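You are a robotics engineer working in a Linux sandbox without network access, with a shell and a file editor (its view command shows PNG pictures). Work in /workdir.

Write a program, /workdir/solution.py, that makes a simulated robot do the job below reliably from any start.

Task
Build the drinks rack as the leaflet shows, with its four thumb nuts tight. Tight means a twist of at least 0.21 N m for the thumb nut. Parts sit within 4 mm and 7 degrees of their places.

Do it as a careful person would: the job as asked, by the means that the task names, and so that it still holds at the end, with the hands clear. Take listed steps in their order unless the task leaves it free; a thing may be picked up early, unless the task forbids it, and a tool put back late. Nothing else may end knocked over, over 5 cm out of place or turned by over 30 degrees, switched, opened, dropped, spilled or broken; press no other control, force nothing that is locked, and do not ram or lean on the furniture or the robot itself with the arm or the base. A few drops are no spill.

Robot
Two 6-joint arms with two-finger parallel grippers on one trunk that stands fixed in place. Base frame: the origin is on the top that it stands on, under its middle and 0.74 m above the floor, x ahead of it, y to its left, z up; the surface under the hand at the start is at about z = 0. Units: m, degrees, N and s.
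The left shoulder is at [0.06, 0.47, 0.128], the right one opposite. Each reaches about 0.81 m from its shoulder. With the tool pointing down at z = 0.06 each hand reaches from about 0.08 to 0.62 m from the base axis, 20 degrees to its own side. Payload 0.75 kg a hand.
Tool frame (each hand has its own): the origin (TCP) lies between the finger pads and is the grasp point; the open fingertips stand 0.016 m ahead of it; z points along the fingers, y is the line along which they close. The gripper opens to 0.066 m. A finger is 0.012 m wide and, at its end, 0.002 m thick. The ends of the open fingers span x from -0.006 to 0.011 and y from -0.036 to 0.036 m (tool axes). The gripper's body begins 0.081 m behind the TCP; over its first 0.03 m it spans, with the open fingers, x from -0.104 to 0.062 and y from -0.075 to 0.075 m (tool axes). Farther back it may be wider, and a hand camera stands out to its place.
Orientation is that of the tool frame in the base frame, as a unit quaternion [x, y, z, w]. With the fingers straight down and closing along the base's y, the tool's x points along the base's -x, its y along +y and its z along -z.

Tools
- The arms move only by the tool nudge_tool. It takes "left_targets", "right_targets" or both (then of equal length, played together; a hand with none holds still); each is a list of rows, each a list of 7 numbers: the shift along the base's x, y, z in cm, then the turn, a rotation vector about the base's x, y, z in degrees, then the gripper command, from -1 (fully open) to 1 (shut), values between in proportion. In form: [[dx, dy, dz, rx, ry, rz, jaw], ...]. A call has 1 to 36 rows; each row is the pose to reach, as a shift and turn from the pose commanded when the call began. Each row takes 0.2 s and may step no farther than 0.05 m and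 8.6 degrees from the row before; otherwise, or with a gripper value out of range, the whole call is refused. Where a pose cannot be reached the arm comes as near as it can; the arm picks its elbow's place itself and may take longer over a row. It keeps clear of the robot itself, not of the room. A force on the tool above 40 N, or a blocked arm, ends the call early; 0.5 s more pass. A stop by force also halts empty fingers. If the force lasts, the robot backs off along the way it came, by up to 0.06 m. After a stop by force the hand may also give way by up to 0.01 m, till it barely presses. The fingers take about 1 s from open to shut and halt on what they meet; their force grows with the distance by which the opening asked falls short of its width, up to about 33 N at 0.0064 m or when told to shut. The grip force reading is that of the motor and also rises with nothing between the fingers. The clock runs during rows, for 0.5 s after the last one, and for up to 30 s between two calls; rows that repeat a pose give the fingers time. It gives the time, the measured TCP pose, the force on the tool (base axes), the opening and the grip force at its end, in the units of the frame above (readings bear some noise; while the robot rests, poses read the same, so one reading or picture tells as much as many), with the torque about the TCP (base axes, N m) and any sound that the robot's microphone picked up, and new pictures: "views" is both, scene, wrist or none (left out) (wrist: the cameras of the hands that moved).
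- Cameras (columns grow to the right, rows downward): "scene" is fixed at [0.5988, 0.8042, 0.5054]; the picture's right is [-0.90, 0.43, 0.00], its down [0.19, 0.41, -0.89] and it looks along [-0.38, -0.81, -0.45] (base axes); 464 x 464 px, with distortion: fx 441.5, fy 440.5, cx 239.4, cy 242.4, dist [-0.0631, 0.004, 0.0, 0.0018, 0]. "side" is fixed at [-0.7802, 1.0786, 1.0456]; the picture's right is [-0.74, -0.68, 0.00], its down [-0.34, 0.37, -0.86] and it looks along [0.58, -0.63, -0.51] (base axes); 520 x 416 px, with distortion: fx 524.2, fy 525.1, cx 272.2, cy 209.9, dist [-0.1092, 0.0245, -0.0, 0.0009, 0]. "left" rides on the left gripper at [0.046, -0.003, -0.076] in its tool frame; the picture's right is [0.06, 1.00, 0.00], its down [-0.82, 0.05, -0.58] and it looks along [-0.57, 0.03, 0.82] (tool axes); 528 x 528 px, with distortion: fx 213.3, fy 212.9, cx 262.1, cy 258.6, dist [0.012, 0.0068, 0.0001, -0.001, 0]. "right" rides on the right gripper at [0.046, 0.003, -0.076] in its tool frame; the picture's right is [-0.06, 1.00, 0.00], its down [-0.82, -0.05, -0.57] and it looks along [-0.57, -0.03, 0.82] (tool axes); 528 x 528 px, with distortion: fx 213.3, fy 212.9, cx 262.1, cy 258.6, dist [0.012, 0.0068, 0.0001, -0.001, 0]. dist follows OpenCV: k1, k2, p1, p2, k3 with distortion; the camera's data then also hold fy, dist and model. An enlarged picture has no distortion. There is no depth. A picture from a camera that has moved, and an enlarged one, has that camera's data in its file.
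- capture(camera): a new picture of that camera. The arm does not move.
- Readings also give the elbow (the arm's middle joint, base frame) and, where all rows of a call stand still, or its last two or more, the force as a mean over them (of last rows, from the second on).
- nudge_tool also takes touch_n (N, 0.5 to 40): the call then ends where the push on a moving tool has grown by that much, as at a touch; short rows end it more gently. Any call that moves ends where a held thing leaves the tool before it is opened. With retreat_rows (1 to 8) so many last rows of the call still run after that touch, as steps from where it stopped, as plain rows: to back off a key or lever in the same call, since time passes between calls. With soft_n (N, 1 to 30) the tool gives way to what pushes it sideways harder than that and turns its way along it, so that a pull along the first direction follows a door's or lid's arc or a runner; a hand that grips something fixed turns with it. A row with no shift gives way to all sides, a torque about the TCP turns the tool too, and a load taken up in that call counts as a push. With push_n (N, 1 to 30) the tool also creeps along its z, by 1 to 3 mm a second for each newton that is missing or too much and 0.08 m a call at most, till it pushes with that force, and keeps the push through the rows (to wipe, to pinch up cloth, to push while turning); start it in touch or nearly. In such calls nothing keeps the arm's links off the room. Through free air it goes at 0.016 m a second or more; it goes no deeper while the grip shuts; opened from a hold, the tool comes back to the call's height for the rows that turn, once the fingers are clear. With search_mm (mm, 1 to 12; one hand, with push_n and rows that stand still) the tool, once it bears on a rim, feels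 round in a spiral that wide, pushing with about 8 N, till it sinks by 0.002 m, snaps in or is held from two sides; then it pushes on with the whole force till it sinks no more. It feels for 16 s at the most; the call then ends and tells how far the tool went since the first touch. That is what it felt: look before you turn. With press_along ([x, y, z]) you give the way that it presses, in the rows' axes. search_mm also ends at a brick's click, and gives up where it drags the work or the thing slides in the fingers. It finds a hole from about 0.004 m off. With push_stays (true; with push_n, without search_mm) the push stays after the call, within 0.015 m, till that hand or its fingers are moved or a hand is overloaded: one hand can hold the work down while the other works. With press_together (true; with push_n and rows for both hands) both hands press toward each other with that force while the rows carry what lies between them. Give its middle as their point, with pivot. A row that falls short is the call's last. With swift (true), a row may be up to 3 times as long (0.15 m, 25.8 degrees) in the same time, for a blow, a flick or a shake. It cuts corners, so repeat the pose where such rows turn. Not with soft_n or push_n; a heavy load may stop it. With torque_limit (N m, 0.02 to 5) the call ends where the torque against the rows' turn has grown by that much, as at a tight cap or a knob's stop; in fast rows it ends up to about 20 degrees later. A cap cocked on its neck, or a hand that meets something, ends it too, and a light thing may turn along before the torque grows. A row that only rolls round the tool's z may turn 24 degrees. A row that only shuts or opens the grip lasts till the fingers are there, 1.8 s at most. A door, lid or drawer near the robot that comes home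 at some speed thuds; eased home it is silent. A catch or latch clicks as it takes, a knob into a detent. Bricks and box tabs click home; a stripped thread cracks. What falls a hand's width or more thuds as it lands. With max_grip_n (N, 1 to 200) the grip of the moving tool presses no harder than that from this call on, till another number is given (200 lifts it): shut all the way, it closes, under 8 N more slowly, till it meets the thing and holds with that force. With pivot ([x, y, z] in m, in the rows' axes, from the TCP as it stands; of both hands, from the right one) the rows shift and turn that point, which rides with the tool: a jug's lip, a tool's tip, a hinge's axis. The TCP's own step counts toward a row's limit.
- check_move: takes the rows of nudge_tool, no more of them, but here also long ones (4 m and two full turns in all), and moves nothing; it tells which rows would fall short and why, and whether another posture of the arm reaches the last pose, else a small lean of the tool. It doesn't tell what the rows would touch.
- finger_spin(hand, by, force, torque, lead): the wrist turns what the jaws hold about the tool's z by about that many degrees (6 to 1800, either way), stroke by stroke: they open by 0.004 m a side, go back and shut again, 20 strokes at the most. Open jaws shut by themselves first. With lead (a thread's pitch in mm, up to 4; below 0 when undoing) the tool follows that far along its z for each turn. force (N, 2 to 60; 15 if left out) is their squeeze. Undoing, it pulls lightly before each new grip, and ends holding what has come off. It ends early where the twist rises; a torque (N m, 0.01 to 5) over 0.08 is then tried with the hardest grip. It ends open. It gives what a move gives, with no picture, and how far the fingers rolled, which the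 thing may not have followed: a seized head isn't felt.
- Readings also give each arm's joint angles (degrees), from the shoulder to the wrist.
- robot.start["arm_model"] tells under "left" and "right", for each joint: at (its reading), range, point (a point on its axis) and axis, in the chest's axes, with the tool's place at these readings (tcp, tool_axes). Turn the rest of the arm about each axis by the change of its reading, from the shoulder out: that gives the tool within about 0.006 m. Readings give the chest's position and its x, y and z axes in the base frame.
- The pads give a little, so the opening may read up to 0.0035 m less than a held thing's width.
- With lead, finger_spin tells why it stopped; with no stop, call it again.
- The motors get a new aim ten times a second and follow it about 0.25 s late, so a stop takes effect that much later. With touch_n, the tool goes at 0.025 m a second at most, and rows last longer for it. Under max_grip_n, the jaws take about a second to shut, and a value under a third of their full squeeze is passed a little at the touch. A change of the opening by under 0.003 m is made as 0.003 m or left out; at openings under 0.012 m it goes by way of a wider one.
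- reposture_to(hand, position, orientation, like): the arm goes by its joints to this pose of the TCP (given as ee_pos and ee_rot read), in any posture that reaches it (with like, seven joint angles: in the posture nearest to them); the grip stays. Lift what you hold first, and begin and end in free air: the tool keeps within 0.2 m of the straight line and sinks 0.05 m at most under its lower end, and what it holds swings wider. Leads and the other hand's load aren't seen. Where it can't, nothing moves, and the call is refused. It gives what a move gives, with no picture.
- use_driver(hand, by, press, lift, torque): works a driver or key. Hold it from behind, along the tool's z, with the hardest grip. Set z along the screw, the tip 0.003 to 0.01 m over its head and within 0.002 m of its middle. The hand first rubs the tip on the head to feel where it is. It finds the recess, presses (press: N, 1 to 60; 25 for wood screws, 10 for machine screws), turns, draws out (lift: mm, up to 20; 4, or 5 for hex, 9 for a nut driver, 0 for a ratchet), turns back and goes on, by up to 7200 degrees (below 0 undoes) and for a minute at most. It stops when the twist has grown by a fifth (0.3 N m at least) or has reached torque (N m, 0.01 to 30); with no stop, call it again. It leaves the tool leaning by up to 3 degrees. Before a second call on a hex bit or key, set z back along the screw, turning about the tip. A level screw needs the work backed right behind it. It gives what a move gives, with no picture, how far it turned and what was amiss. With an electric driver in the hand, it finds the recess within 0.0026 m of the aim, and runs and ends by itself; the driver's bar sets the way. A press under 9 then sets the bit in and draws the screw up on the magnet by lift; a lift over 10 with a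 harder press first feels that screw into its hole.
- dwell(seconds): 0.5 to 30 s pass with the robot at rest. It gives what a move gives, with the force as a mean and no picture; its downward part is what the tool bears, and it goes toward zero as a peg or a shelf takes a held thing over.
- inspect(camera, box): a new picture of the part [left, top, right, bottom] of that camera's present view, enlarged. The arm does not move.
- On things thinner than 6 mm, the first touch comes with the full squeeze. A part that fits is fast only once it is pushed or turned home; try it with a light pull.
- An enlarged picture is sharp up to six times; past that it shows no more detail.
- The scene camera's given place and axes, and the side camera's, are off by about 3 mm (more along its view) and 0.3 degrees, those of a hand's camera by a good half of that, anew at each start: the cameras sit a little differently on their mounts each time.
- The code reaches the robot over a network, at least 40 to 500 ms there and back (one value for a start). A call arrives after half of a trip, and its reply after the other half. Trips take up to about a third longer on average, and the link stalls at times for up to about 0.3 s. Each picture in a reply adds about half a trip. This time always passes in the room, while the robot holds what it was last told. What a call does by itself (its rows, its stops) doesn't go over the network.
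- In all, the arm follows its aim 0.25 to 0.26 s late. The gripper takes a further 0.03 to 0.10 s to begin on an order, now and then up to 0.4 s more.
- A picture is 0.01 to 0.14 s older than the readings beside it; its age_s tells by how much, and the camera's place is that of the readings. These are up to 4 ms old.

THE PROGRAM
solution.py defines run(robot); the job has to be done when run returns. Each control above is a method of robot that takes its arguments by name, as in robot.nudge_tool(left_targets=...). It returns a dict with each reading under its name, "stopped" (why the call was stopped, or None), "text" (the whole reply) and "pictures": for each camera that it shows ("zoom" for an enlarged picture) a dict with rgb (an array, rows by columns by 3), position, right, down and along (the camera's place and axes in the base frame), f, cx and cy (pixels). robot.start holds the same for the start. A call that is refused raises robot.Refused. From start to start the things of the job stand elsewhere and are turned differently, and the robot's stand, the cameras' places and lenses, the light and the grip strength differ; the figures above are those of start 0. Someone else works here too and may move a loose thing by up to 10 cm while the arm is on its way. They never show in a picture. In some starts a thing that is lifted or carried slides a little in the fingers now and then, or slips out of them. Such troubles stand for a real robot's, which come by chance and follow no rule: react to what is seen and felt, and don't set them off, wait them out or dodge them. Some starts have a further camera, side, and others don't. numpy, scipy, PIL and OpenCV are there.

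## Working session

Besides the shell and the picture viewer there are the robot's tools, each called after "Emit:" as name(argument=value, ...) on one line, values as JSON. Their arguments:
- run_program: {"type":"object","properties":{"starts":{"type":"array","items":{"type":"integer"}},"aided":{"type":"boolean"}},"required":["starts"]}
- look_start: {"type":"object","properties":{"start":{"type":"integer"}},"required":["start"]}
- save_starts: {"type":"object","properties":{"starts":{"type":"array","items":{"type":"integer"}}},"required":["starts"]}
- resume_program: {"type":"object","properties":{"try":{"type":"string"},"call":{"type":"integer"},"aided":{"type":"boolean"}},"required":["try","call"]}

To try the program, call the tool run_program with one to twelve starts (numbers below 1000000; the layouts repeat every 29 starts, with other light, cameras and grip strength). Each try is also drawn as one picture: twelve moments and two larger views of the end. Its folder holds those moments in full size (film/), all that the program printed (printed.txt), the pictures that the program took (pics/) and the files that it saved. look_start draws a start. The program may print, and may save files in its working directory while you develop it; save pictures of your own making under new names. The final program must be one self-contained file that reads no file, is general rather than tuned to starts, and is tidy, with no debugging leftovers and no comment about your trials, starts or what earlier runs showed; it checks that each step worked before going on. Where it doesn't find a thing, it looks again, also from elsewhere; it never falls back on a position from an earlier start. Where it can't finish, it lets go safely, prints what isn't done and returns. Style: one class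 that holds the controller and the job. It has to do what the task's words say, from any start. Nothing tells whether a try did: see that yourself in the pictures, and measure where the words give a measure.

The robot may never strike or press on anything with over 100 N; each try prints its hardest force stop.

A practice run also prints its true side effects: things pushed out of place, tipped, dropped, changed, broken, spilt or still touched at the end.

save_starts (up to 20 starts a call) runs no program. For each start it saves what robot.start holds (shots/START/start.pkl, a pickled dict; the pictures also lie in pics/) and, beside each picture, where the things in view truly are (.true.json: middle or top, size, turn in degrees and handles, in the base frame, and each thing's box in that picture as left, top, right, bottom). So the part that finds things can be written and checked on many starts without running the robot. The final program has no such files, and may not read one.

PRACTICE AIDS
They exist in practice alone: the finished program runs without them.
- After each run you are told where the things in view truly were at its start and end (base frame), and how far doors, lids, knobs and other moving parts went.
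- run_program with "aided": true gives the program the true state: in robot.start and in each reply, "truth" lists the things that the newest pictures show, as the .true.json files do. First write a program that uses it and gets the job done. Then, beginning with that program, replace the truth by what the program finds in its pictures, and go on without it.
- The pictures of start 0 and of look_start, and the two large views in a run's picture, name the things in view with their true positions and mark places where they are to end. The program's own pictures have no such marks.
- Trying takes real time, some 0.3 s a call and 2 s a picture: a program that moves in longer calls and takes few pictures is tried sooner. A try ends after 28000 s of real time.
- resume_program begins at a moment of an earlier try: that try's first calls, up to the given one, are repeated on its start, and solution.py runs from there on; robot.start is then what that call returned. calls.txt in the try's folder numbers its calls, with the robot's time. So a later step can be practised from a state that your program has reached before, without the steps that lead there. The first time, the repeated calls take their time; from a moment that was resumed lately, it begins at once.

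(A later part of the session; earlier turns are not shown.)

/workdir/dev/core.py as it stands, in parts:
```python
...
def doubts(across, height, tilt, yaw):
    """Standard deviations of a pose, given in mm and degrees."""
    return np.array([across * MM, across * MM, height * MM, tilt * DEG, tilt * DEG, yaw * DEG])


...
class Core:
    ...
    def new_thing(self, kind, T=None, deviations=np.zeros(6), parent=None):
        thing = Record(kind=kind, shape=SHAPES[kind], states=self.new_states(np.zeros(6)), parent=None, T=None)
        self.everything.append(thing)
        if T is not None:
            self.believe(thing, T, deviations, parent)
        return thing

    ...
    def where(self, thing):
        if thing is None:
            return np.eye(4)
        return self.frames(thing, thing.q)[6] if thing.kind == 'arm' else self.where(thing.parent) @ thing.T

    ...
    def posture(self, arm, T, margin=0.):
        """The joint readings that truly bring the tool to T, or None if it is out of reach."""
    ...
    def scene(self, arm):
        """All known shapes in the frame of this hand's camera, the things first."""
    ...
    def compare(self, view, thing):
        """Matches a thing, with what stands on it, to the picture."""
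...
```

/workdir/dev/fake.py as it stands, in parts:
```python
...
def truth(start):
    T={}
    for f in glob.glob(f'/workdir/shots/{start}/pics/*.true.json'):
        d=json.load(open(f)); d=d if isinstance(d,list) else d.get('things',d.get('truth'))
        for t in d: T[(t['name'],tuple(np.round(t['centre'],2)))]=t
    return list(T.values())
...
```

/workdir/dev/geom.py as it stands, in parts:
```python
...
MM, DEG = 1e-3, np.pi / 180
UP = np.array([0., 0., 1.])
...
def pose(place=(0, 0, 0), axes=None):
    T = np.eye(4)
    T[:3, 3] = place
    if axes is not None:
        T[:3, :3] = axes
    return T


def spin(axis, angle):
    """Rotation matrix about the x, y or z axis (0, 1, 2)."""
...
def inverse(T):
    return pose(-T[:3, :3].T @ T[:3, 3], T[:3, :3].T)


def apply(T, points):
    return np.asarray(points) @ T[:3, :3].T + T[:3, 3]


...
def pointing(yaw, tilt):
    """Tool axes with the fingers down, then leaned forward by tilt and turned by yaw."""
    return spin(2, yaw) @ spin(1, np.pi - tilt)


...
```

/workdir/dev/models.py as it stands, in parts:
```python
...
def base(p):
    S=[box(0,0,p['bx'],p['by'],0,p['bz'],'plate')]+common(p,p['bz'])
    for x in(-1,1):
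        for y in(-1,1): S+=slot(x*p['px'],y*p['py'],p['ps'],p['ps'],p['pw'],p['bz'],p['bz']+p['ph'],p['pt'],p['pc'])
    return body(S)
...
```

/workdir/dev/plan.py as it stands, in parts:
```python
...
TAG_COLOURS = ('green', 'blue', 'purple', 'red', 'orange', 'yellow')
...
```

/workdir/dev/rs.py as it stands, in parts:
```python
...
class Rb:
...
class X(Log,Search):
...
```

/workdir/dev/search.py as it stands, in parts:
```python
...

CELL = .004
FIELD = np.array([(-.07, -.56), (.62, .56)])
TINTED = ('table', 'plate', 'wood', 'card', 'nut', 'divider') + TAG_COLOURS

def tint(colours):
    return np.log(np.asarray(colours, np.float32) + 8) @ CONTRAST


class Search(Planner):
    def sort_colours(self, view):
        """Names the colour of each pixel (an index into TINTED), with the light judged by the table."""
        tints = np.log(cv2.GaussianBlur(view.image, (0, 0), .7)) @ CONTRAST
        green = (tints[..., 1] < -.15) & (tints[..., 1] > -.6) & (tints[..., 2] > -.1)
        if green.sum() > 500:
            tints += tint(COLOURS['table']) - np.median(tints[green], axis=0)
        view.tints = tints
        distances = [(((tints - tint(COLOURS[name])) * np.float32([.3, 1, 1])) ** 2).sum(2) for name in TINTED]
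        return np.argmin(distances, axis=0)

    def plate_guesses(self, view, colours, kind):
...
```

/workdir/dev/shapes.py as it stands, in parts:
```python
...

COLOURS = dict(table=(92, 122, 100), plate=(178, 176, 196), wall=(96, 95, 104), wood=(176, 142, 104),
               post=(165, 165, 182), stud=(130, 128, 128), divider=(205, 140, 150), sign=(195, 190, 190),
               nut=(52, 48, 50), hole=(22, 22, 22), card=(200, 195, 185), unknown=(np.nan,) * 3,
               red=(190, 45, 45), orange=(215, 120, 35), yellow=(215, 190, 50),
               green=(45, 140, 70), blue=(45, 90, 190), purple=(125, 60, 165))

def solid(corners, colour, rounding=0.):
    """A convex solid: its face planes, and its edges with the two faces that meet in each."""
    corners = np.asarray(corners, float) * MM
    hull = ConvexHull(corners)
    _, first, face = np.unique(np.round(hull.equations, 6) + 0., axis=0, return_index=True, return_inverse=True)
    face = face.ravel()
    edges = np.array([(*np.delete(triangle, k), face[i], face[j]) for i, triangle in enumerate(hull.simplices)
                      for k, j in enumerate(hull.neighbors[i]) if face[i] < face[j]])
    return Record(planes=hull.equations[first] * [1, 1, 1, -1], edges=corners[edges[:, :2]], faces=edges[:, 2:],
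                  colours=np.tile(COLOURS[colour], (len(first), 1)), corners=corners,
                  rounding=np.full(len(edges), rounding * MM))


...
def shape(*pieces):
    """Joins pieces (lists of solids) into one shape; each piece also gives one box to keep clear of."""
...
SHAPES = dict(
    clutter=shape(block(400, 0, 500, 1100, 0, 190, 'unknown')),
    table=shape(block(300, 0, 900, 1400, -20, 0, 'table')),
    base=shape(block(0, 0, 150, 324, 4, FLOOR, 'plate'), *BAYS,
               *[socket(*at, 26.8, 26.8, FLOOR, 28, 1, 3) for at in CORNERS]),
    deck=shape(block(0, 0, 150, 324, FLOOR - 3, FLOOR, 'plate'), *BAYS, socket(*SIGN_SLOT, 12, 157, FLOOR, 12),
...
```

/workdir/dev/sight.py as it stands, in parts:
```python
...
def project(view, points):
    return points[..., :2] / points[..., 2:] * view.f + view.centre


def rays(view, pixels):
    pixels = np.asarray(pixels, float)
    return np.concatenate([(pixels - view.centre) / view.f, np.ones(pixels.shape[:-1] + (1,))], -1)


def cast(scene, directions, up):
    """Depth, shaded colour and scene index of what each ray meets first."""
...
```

```bash
cd /workdir/dev; python3 - <<'E'
s=open('shapes.py').read()
a=s.index("COLOURS = dict("); b=s.index("def solid")
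s=s[:a]+'''COLOURS = dict(table=(97, 115, 102), plate=(160, 161, 173), card=(163, 159, 155), wood=(145, 126, 100),
               nut=(50, 50, 50), divider=(170, 117, 124), red=(160, 72, 62), orange=(165, 110, 52),
               yellow=(178, 158, 57), green=(69, 130, 76), blue=(57, 92, 142), purple=(108, 82, 138),
               post=(150, 150, 163), sign=(175, 168, 162), wall=(88, 88, 95), stud=(120, 118, 118),
               hole=(22, 22, 22), unknown=(np.nan,) * 3)


'''+s[b:]
open('shapes.py','w').write(s)
s=open('search.py').read()
s=s.replace("TINTED = ('table', 'plate', 'wood', 'card', 'nut', 'divider') + TAG_COLOURS","TINTED = list(COLOURS)[:12]")
s=s.replace('''        distances = [(((tints - tint(COLOURS[name])) * np.float32([.3, 1, 1])) ** 2).sum(2) for name in TINTED]
        return np.argmin(distances, axis=0)
''','''        return nearest_colour(tints)
''')
s=s.replace('''class Search(Planner):''','''def nearest_colour(tints):
    return np.argmin([(((tints - tint(COLOURS[name])) * np.float32([.2, 1, 1])) ** 2).sum(-1) for name in TINTED], 0)


def resting_poses(kind):
    """The ways in which a part can rest on a level surface, with its middle over the origin."""
    form = SHAPES[kind]
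    middle, size = (form.low + form.high) / 2, form.high - form.low
    turns = [np.eye(3), spin(0, np.pi / 2), spin(1, np.pi / 2)]
    return [pose(np.abs(turns[k][2]) @ size / 2 * UP, turns[k]) @ pose(-middle) for k in RESTS.get(kind, (0, 1, 2))]


class Search(Planner):''')
s=s.replace("CELL = .004","RESTS = dict(nut=(0,), divider=(1,), sign=(2,), post=(0, 1))\nCELL = .004")
s+='''
    def patches(self, view, colours, kind):
        """Patches of a part's colour that no known thing accounts for: their centres, and a map for and against."""
        if not hasattr(view, 'expected'):
            grid = np.dstack(np.meshgrid(*[np.arange(1, n, 3) for n in view.size]))
            depth, colour, who = cast(self.scene(view.arm), rays(view, grid.reshape(-1, 2)), view.up)
            view.expected = np.where(np.isnan(colour[:, 0]), -1, nearest_colour(tint(colour))).reshape(grid.shape[:2])
        name = TINTED.index(dict(post='plate', sign='card').get(kind, kind))
        blind = cv2.resize(np.uint8((view.expected == name) | (view.expected < 0)), tuple(view.size.tolist()),
                           interpolation=cv2.INTER_NEAREST) > 0
        likeness = np.where(blind, 0, np.where(colours == name, 1, -1)).astype(np.float32)
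        mask = cv2.morphologyEx(np.uint8(likeness > 0), cv2.MORPH_OPEN, np.ones((3, 3)))
        _, _, stats, centres = cv2.connectedComponentsWithStats(mask)
        return centres[1:][stats[1:, cv2.CC_STAT_AREA] > 25], likeness

    def part_guesses(self, view, colours, kind):
        """Resting poses whose silhouettes cover a patch of the part's colour: the best few for each patch."""
        form, camera = SHAPES[kind], self.camera(view.arm)
        eye, reach = camera[:3, 3], np.linalg.norm(form.high - form.low)
        centres, likeness = self.patches(view, colours, kind)
        cell, found = reach / 40, []
        for ray in rays(view, centres) @ camera[:3, :3].T:
            guesses = []
            for rest in resting_poses(kind):
                height = apply(rest, (form.low + form.high) / 2)[2]
                spot = eye + ray * (height - eye[2]) / ray[2]
                if ray[2] > -.45 * np.linalg.norm(ray) or (spot[:2] < FIELD[0]).any() or (spot[:2] > FIELD[1]).any():
                    continue
                x, y = np.meshgrid(*[at + np.arange(-60, 61) * cell for at in spot[:2]])
                pixels = project(view, apply(inverse(camera), np.dstack([x, y, 0 * x + height]))).astype(np.float32)
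                above = cv2.remap(likeness, pixels[..., 0], pixels[..., 1], cv2.INTER_LINEAR)
                for yaw in np.arange(0, 1 if kind == 'nut' else 180, 10) * DEG:
                    T = pose(spot * [1, 1, 0], spin(2, yaw)) @ rest
                    corners = apply(T, form.corners) - eye
                    corners = (eye + corners * (height - eye[2]) / corners[:, 2:] - spot)[:, :2] / cell + 45
                    inside = cv2.fillConvexPoly(np.zeros((91, 91), np.float32),
                                                cv2.convexHull(np.int32(corners * 16)), 1, cv2.LINE_8, 4)
                    rim = cv2.dilate(inside, np.ones((7, 7))) - inside
                    score = cv2.matchTemplate(above, inside / inside.sum() - rim / rim.sum(), cv2.TM_CCORR) / 2
                    row, column = np.unravel_index(score.argmax(), score.shape)
                    guesses.append((score.max(), pose(((column - 15) * cell, (row - 15) * cell, 0)) @ T))
            guesses.sort(key=lambda guess: -guess[0])
            if guesses and guesses[0][0] > .3:
                found.append(guesses[:4])
        return sorted(found, key=lambda guesses: -guesses[0][0])
'''
open('search.py','w').write(s)
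E
cat > rs2.py <<'E'
from rs import *
def load(k):
    r=Rb(); r.start=pickle.load(open(f'/workdir/shots/{k}/start.pkl','rb')); s=X(r); s.loud=0
    s.everything,s.arms,s.doubt,views=pickle.load(open(f'/workdir/tmp/sv{k}.pkl','rb')); s.left,s.right=s.arms
    for t in s.everything: t.shape=SHAPES[t.kind]
    s.base,s.deck,s.tray=[next(t for t in s.things if t.kind==n) for n in('base','deck','tray')]
    s.new_thing('leaflet',s.base.T@pose((.185,0,0),spin(1,30*DEG)))
    return s,views
if __name__=='__main__':
  rows=[]
  for k in map(int,sys.argv[1:]):
    s,views=load(k); tr=fake.truth(k); sg=np.array([t for t in tr if 'sign' in t['name']][0]['centre'])
    G=s.base.T@inverse(pose([sg[0]-.045,sg[1]+.325,0])); t0=time.time()
    for i,v in enumerate(views):
        for a in s.arms: a.q=s.posture(a,pose(a.shoulder + (.24, -np.sign(a.shoulder[1]) * .03, .19), pointing(0, 0)))
        v.arm.q=v.q; col=s.sort_colours(v)
        for kind in TAG_COLOURS+('nut',):
            for g in s.part_guesses(v,col,kind):
                th=s.new_thing(kind,g[0][1],doubts(2,.2,.5,5)); f=s.compare(v,th); s.everything.pop(); s.doubt=s.doubt[:-6,:-6]
                T=inverse(G)@g[0][1]; c=apply(T,(th.shape.low+th.shape.high)/2)
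                m=[t for t in tr if kind in t['name']]; d=min([np.linalg.norm(c-t['centre']) for t in m],default=9)
                dy=(np.degrees(np.arctan2(T[1,0],T[0,0]))-m[0]['yaw'])%180-90 if m and kind!='nut' else 0
                rows.append((k,i,kind,g[0][0],f.score,f.count,d*1000,dy,T[2,2],c[0],c[1],np.linalg.norm(s.camera(v.arm)[:3,3]-c)))
    print(k,time.time()-t0)
  pickle.dump(rows,open(f'/workdir/tmp/rows{sys.argv[1]}.pkl','wb'))
E
(python3 rs2.py 0 1 2 3 4 5 > /tmp/a.txt 2>&1 &  python3 rs2.py 6 7 8 9 10 11 >/tmp/b.txt 2>&1; wait); cat /tmp/a.txt /tmp/b.txt
cat > /tmp/an.py <<'E'
import pickle,numpy as np
rows=pickle.load(open('/workdir/tmp/rows0.pkl','rb'))+pickle.load(open('/workdir/tmp/rows6.pkl','rb'))
np.set_printoptions(precision=2,suppress=True)
for kind in ('green', 'blue', 'purple', 'red', 'orange', 'yellow'):
    R=[r for r in rows if r[2]==kind]; A=np.array([r[3:] for r in R]); ok=A[:,3]<15
    print(kind,'true',ok.sum(),'sil',np.percentile(A[ok,0],[5,25,50,95]),'edge',np.percentile(A[ok,1],[5,25,50]),'d',np.percentile(A[ok,3],[50,95]),'yaw',np.percentile(abs(A[ok,4]),[50,80,95]),'upright',(A[ok,5]>.9).mean().round(2),'best/start',np.array([max([r[3] for r in R if r[0]==k and r[6]<15],default=0) for k in range(12)]))
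    F=A[~ok]; print('   false',len(F),F[np.argsort(-F[:,0])[:5]][:,[0,1,2,6,7]].tolist().__repr__()[:0], [tuple(np.round(x,2).tolist()) for x in F[np.argsort(-F[:,0])[:5]][:,[0,1,6,7]]])
for k in range(12):
    R=[r for r in rows if r[2]=='nut' and r[0]==k]; cl=[]
    for r in sorted(R,key=lambda r:-r[3]):
        c=next((c for c in cl if np.hypot(c[0][9]-r[9],c[0][10]-r[10])<.012),None)
        if c: c.append(r)
        else: cl.append([r])
    print(k,[f'({c[0][9]:.2f},{c[0][10]:.2f}) {c[0][3]:.2f}/{c[0][4]:.2f} x{len(c)}' for c in cl[:6]])
E
python3 /tmp/an.py
```

```text
0 5.659129858016968
1 7.641904354095459
2 6.546449422836304
3 6.774854898452759
4 6.913185119628906
5 7.3430211544036865
6 5.102271318435669
7 6.090314865112305
8 6.375507116317749
9 7.246169567108154
10 5.999608516693115
11 6.761756181716919
green true 48 sil [0.41 0.61 0.66 0.77] edge [0.   0.86 0.95] d [ 1.78 13.02] yaw [ 7.01 12.36 37.84] upright 0.77 best/start [0.77 0.73 0.73 0.76 0.47 0.7  0.69 0.76 0.   0.77 0.69 0.79]
   false 1  [(0.31, 0.0, 0.47, 0.05)]
blue true 63 sil [0.39 0.59 0.67 0.8 ] edge [0.   0.83 0.93] d [ 2.69 12.21] yaw [ 6.52 10.64 25.55] upright 0.75 best/start [0.78 0.78 0.8  0.9  0.73 0.85 0.72 0.73 0.84 0.74 0.7  0.62]
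   false 5  [(0.72, 0.94, 0.22, -0.14), (0.71, 1.0, 0.43, -0.19), (0.62, 0.77, 0.44, -0.19), (0.34, 0.6, 0.19, -0.22), (0.31, 0.0, 0.45, -0.19)]
purple true 59 sil [0.42 0.52 0.59 0.71] edge [0.57 0.75 0.94] d [ 3.08 12.96] yaw [10.22 18.46 72.34] upright 0.66 best/start [0.66 0.81 0.67 0.55 0.67 0.75 0.58 0.56 0.75 0.57 0.67 0.63]
   false 7  [(0.7, 0.83, 0.11, -0.22), (0.69, 1.0, 0.48, -0.06), (0.68, 0.83, 0.19, -0.24), (0.61, 0.69, 0.48, -0.06), (0.59, 0.0, 0.11, -0.22)]
red true 57 sil [0.4  0.51 0.56 0.68] edge [0.58 0.8  0.93] d [ 2.79 12.21] yaw [10.22 12.99 19.14] upright 0.77 best/start [0.66 0.58 0.61 0.68 0.55 0.4  0.59 0.67 0.59 0.76 0.46 0.62]
   false 8  [(0.69, 0.88, 0.12, -0.14), (0.63, 0.0, 0.28, -0.31), (0.62, 0.0, 0.28, -0.26), (0.51, 0.0, 0.28, -0.33), (0.5, 0.0, 0.28, -0.37)]
orange true 59 sil [0.38 0.53 0.64 0.8 ] edge [0.43 0.85 0.93] d [2.85 8.91] yaw [11.76 15.78 39.69] upright 0.83 best/start [0.75 0.73 0.72 0.71 0.72 0.77 0.76 0.72 0.64 0.86 0.64 0.81]
   false 16  [(0.83, 0.68, 0.49, -0.13), (0.82, 0.0, 0.02, -0.28), (0.8, 0.89, 0.22, -0.16), (0.75, 0.32, 0.13, -0.17), (0.74, 0.0, 0.49, -0.12)]
yellow true 67 sil [0.35 0.53 0.61 0.74] edge [0.   0.8  0.89] d [3.07 6.58] yaw [ 7.79 12.45 21.77] upright 0.6 best/start [0.72 0.72 0.79 0.71 0.77 0.69 0.53 0.64 0.72 0.72 0.74 0.67]
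   false 5  [(0.8, 0.71, 0.33, 0.36), (0.74, 0.73, 0.49, 0.03), (0.71, 0.69, 0.33, -0.22), (0.61, 0.67, 0.33, -0.22), (0.37, 0.33, 0.47, 0.02)]
0 ['(0.23,0.39) 0.83/0.79 x2', '(0.34,0.38) 0.79/0.80 x3', '(0.15,0.15) 0.77/0.81 x5', '(0.61,0.23) 0.65/0.77 x4', '(0.55,-0.26) 0.61/0.44 x1', '(0.35,0.17) 0.58/0.00 x1']
1 ['(0.19,0.11) 0.91/0.81 x6', '(0.46,0.38) 0.89/0.79 x6', '(0.13,0.16) 0.79/0.78 x4', '(0.36,0.40) 0.79/0.85 x3', '(0.42,0.10) 0.50/0.00 x1', '(0.25,0.20) 0.48/0.00 x1']
2 ['(0.31,0.49) 0.83/1.00 x1', '(0.24,0.42) 0.80/0.83 x2', '(0.14,0.33) 0.75/0.71 x3', '(0.61,0.33) 0.66/0.69 x3', '(0.45,0.23) 0.60/0.00 x1', '(0.36,0.23) 0.52/0.00 x1']
3 ['(0.20,0.35) 0.82/0.85 x2', '(0.23,0.45) 0.77/0.83 x1', '(0.14,0.10) 0.73/0.71 x5', '(0.50,0.45) 0.67/0.64 x4', '(0.37,0.16) 0.52/0.00 x1', '(0.32,0.16) 0.51/0.00 x1']
4 ['(0.21,0.45) 0.80/0.80 x1', '(0.47,0.41) 0.74/0.70 x4', '(0.11,0.19) 0.71/0.92 x3', '(0.10,0.08) 0.70/0.73 x5', '(0.49,-0.40) 0.47/0.00 x1', '(0.28,0.21) 0.46/0.00 x1']
5 ['(0.22,0.13) 0.87/0.96 x7', '(0.09,0.08) 0.74/0.74 x4', '(0.56,0.38) 0.70/0.72 x4', '(0.29,0.39) 0.69/0.73 x1', '(0.42,0.09) 0.53/0.00 x1', '(0.30,0.15) 0.50/0.31 x2']
6 ['(0.27,0.40) 0.79/0.84 x2', '(0.06,0.28) 0.70/0.74 x3', '(0.44,0.44) 0.64/0.92 x4', '(0.01,0.21) 0.62/0.69 x2', '(0.30,0.19) 0.54/0.00 x1', '(0.37,0.22) 0.51/0.00 x1']
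7 ['(0.35,0.42) 0.76/0.92 x3', '(0.49,0.01) 0.65/0.77 x8', '(0.06,0.10) 0.58/0.88 x3', '(0.50,0.51) 0.58/1.00 x3', '(0.58,-0.25) 0.54/0.00 x1', '(0.42,0.23) 0.53/0.00 x2']
8 ['(0.48,0.14) 0.80/0.78 x7', '(0.32,0.42) 0.80/0.92 x2', '(0.15,0.33) 0.71/0.70 x2', '(0.43,0.51) 0.62/0.81 x2', '(0.34,-0.06) 0.60/0.00 x1', '(0.58,-0.25) 0.55/0.00 x1']
9 ['(0.21,0.43) 0.78/0.88 x1', '(0.14,0.21) 0.73/0.96 x2', '(0.33,0.45) 0.72/1.00 x2', '(0.38,0.22) 0.56/0.00 x4', '(0.29,0.22) 0.53/0.00 x3', '(0.42,-0.16) 0.46/0.00 x1']
10 ['(0.14,0.32) 0.71/0.71 x2', '(0.37,0.55) 0.67/0.88 x1', '(0.09,0.22) 0.66/0.80 x3', '(0.39,0.44) 0.66/0.81 x2', '(0.42,0.24) 0.57/0.00 x2', '(0.33,0.25) 0.51/0.00 x1']
11 ['(0.25,0.35) 0.84/0.88 x3', '(0.19,0.40) 0.83/0.70 x3', '(0.11,0.21) 0.76/0.92 x3', '(0.34,0.44) 0.73/0.84 x3', '(0.50,-0.14) 0.54/0.58 x1', '(0.58,-0.27) 0.50/0.00 x1']
```

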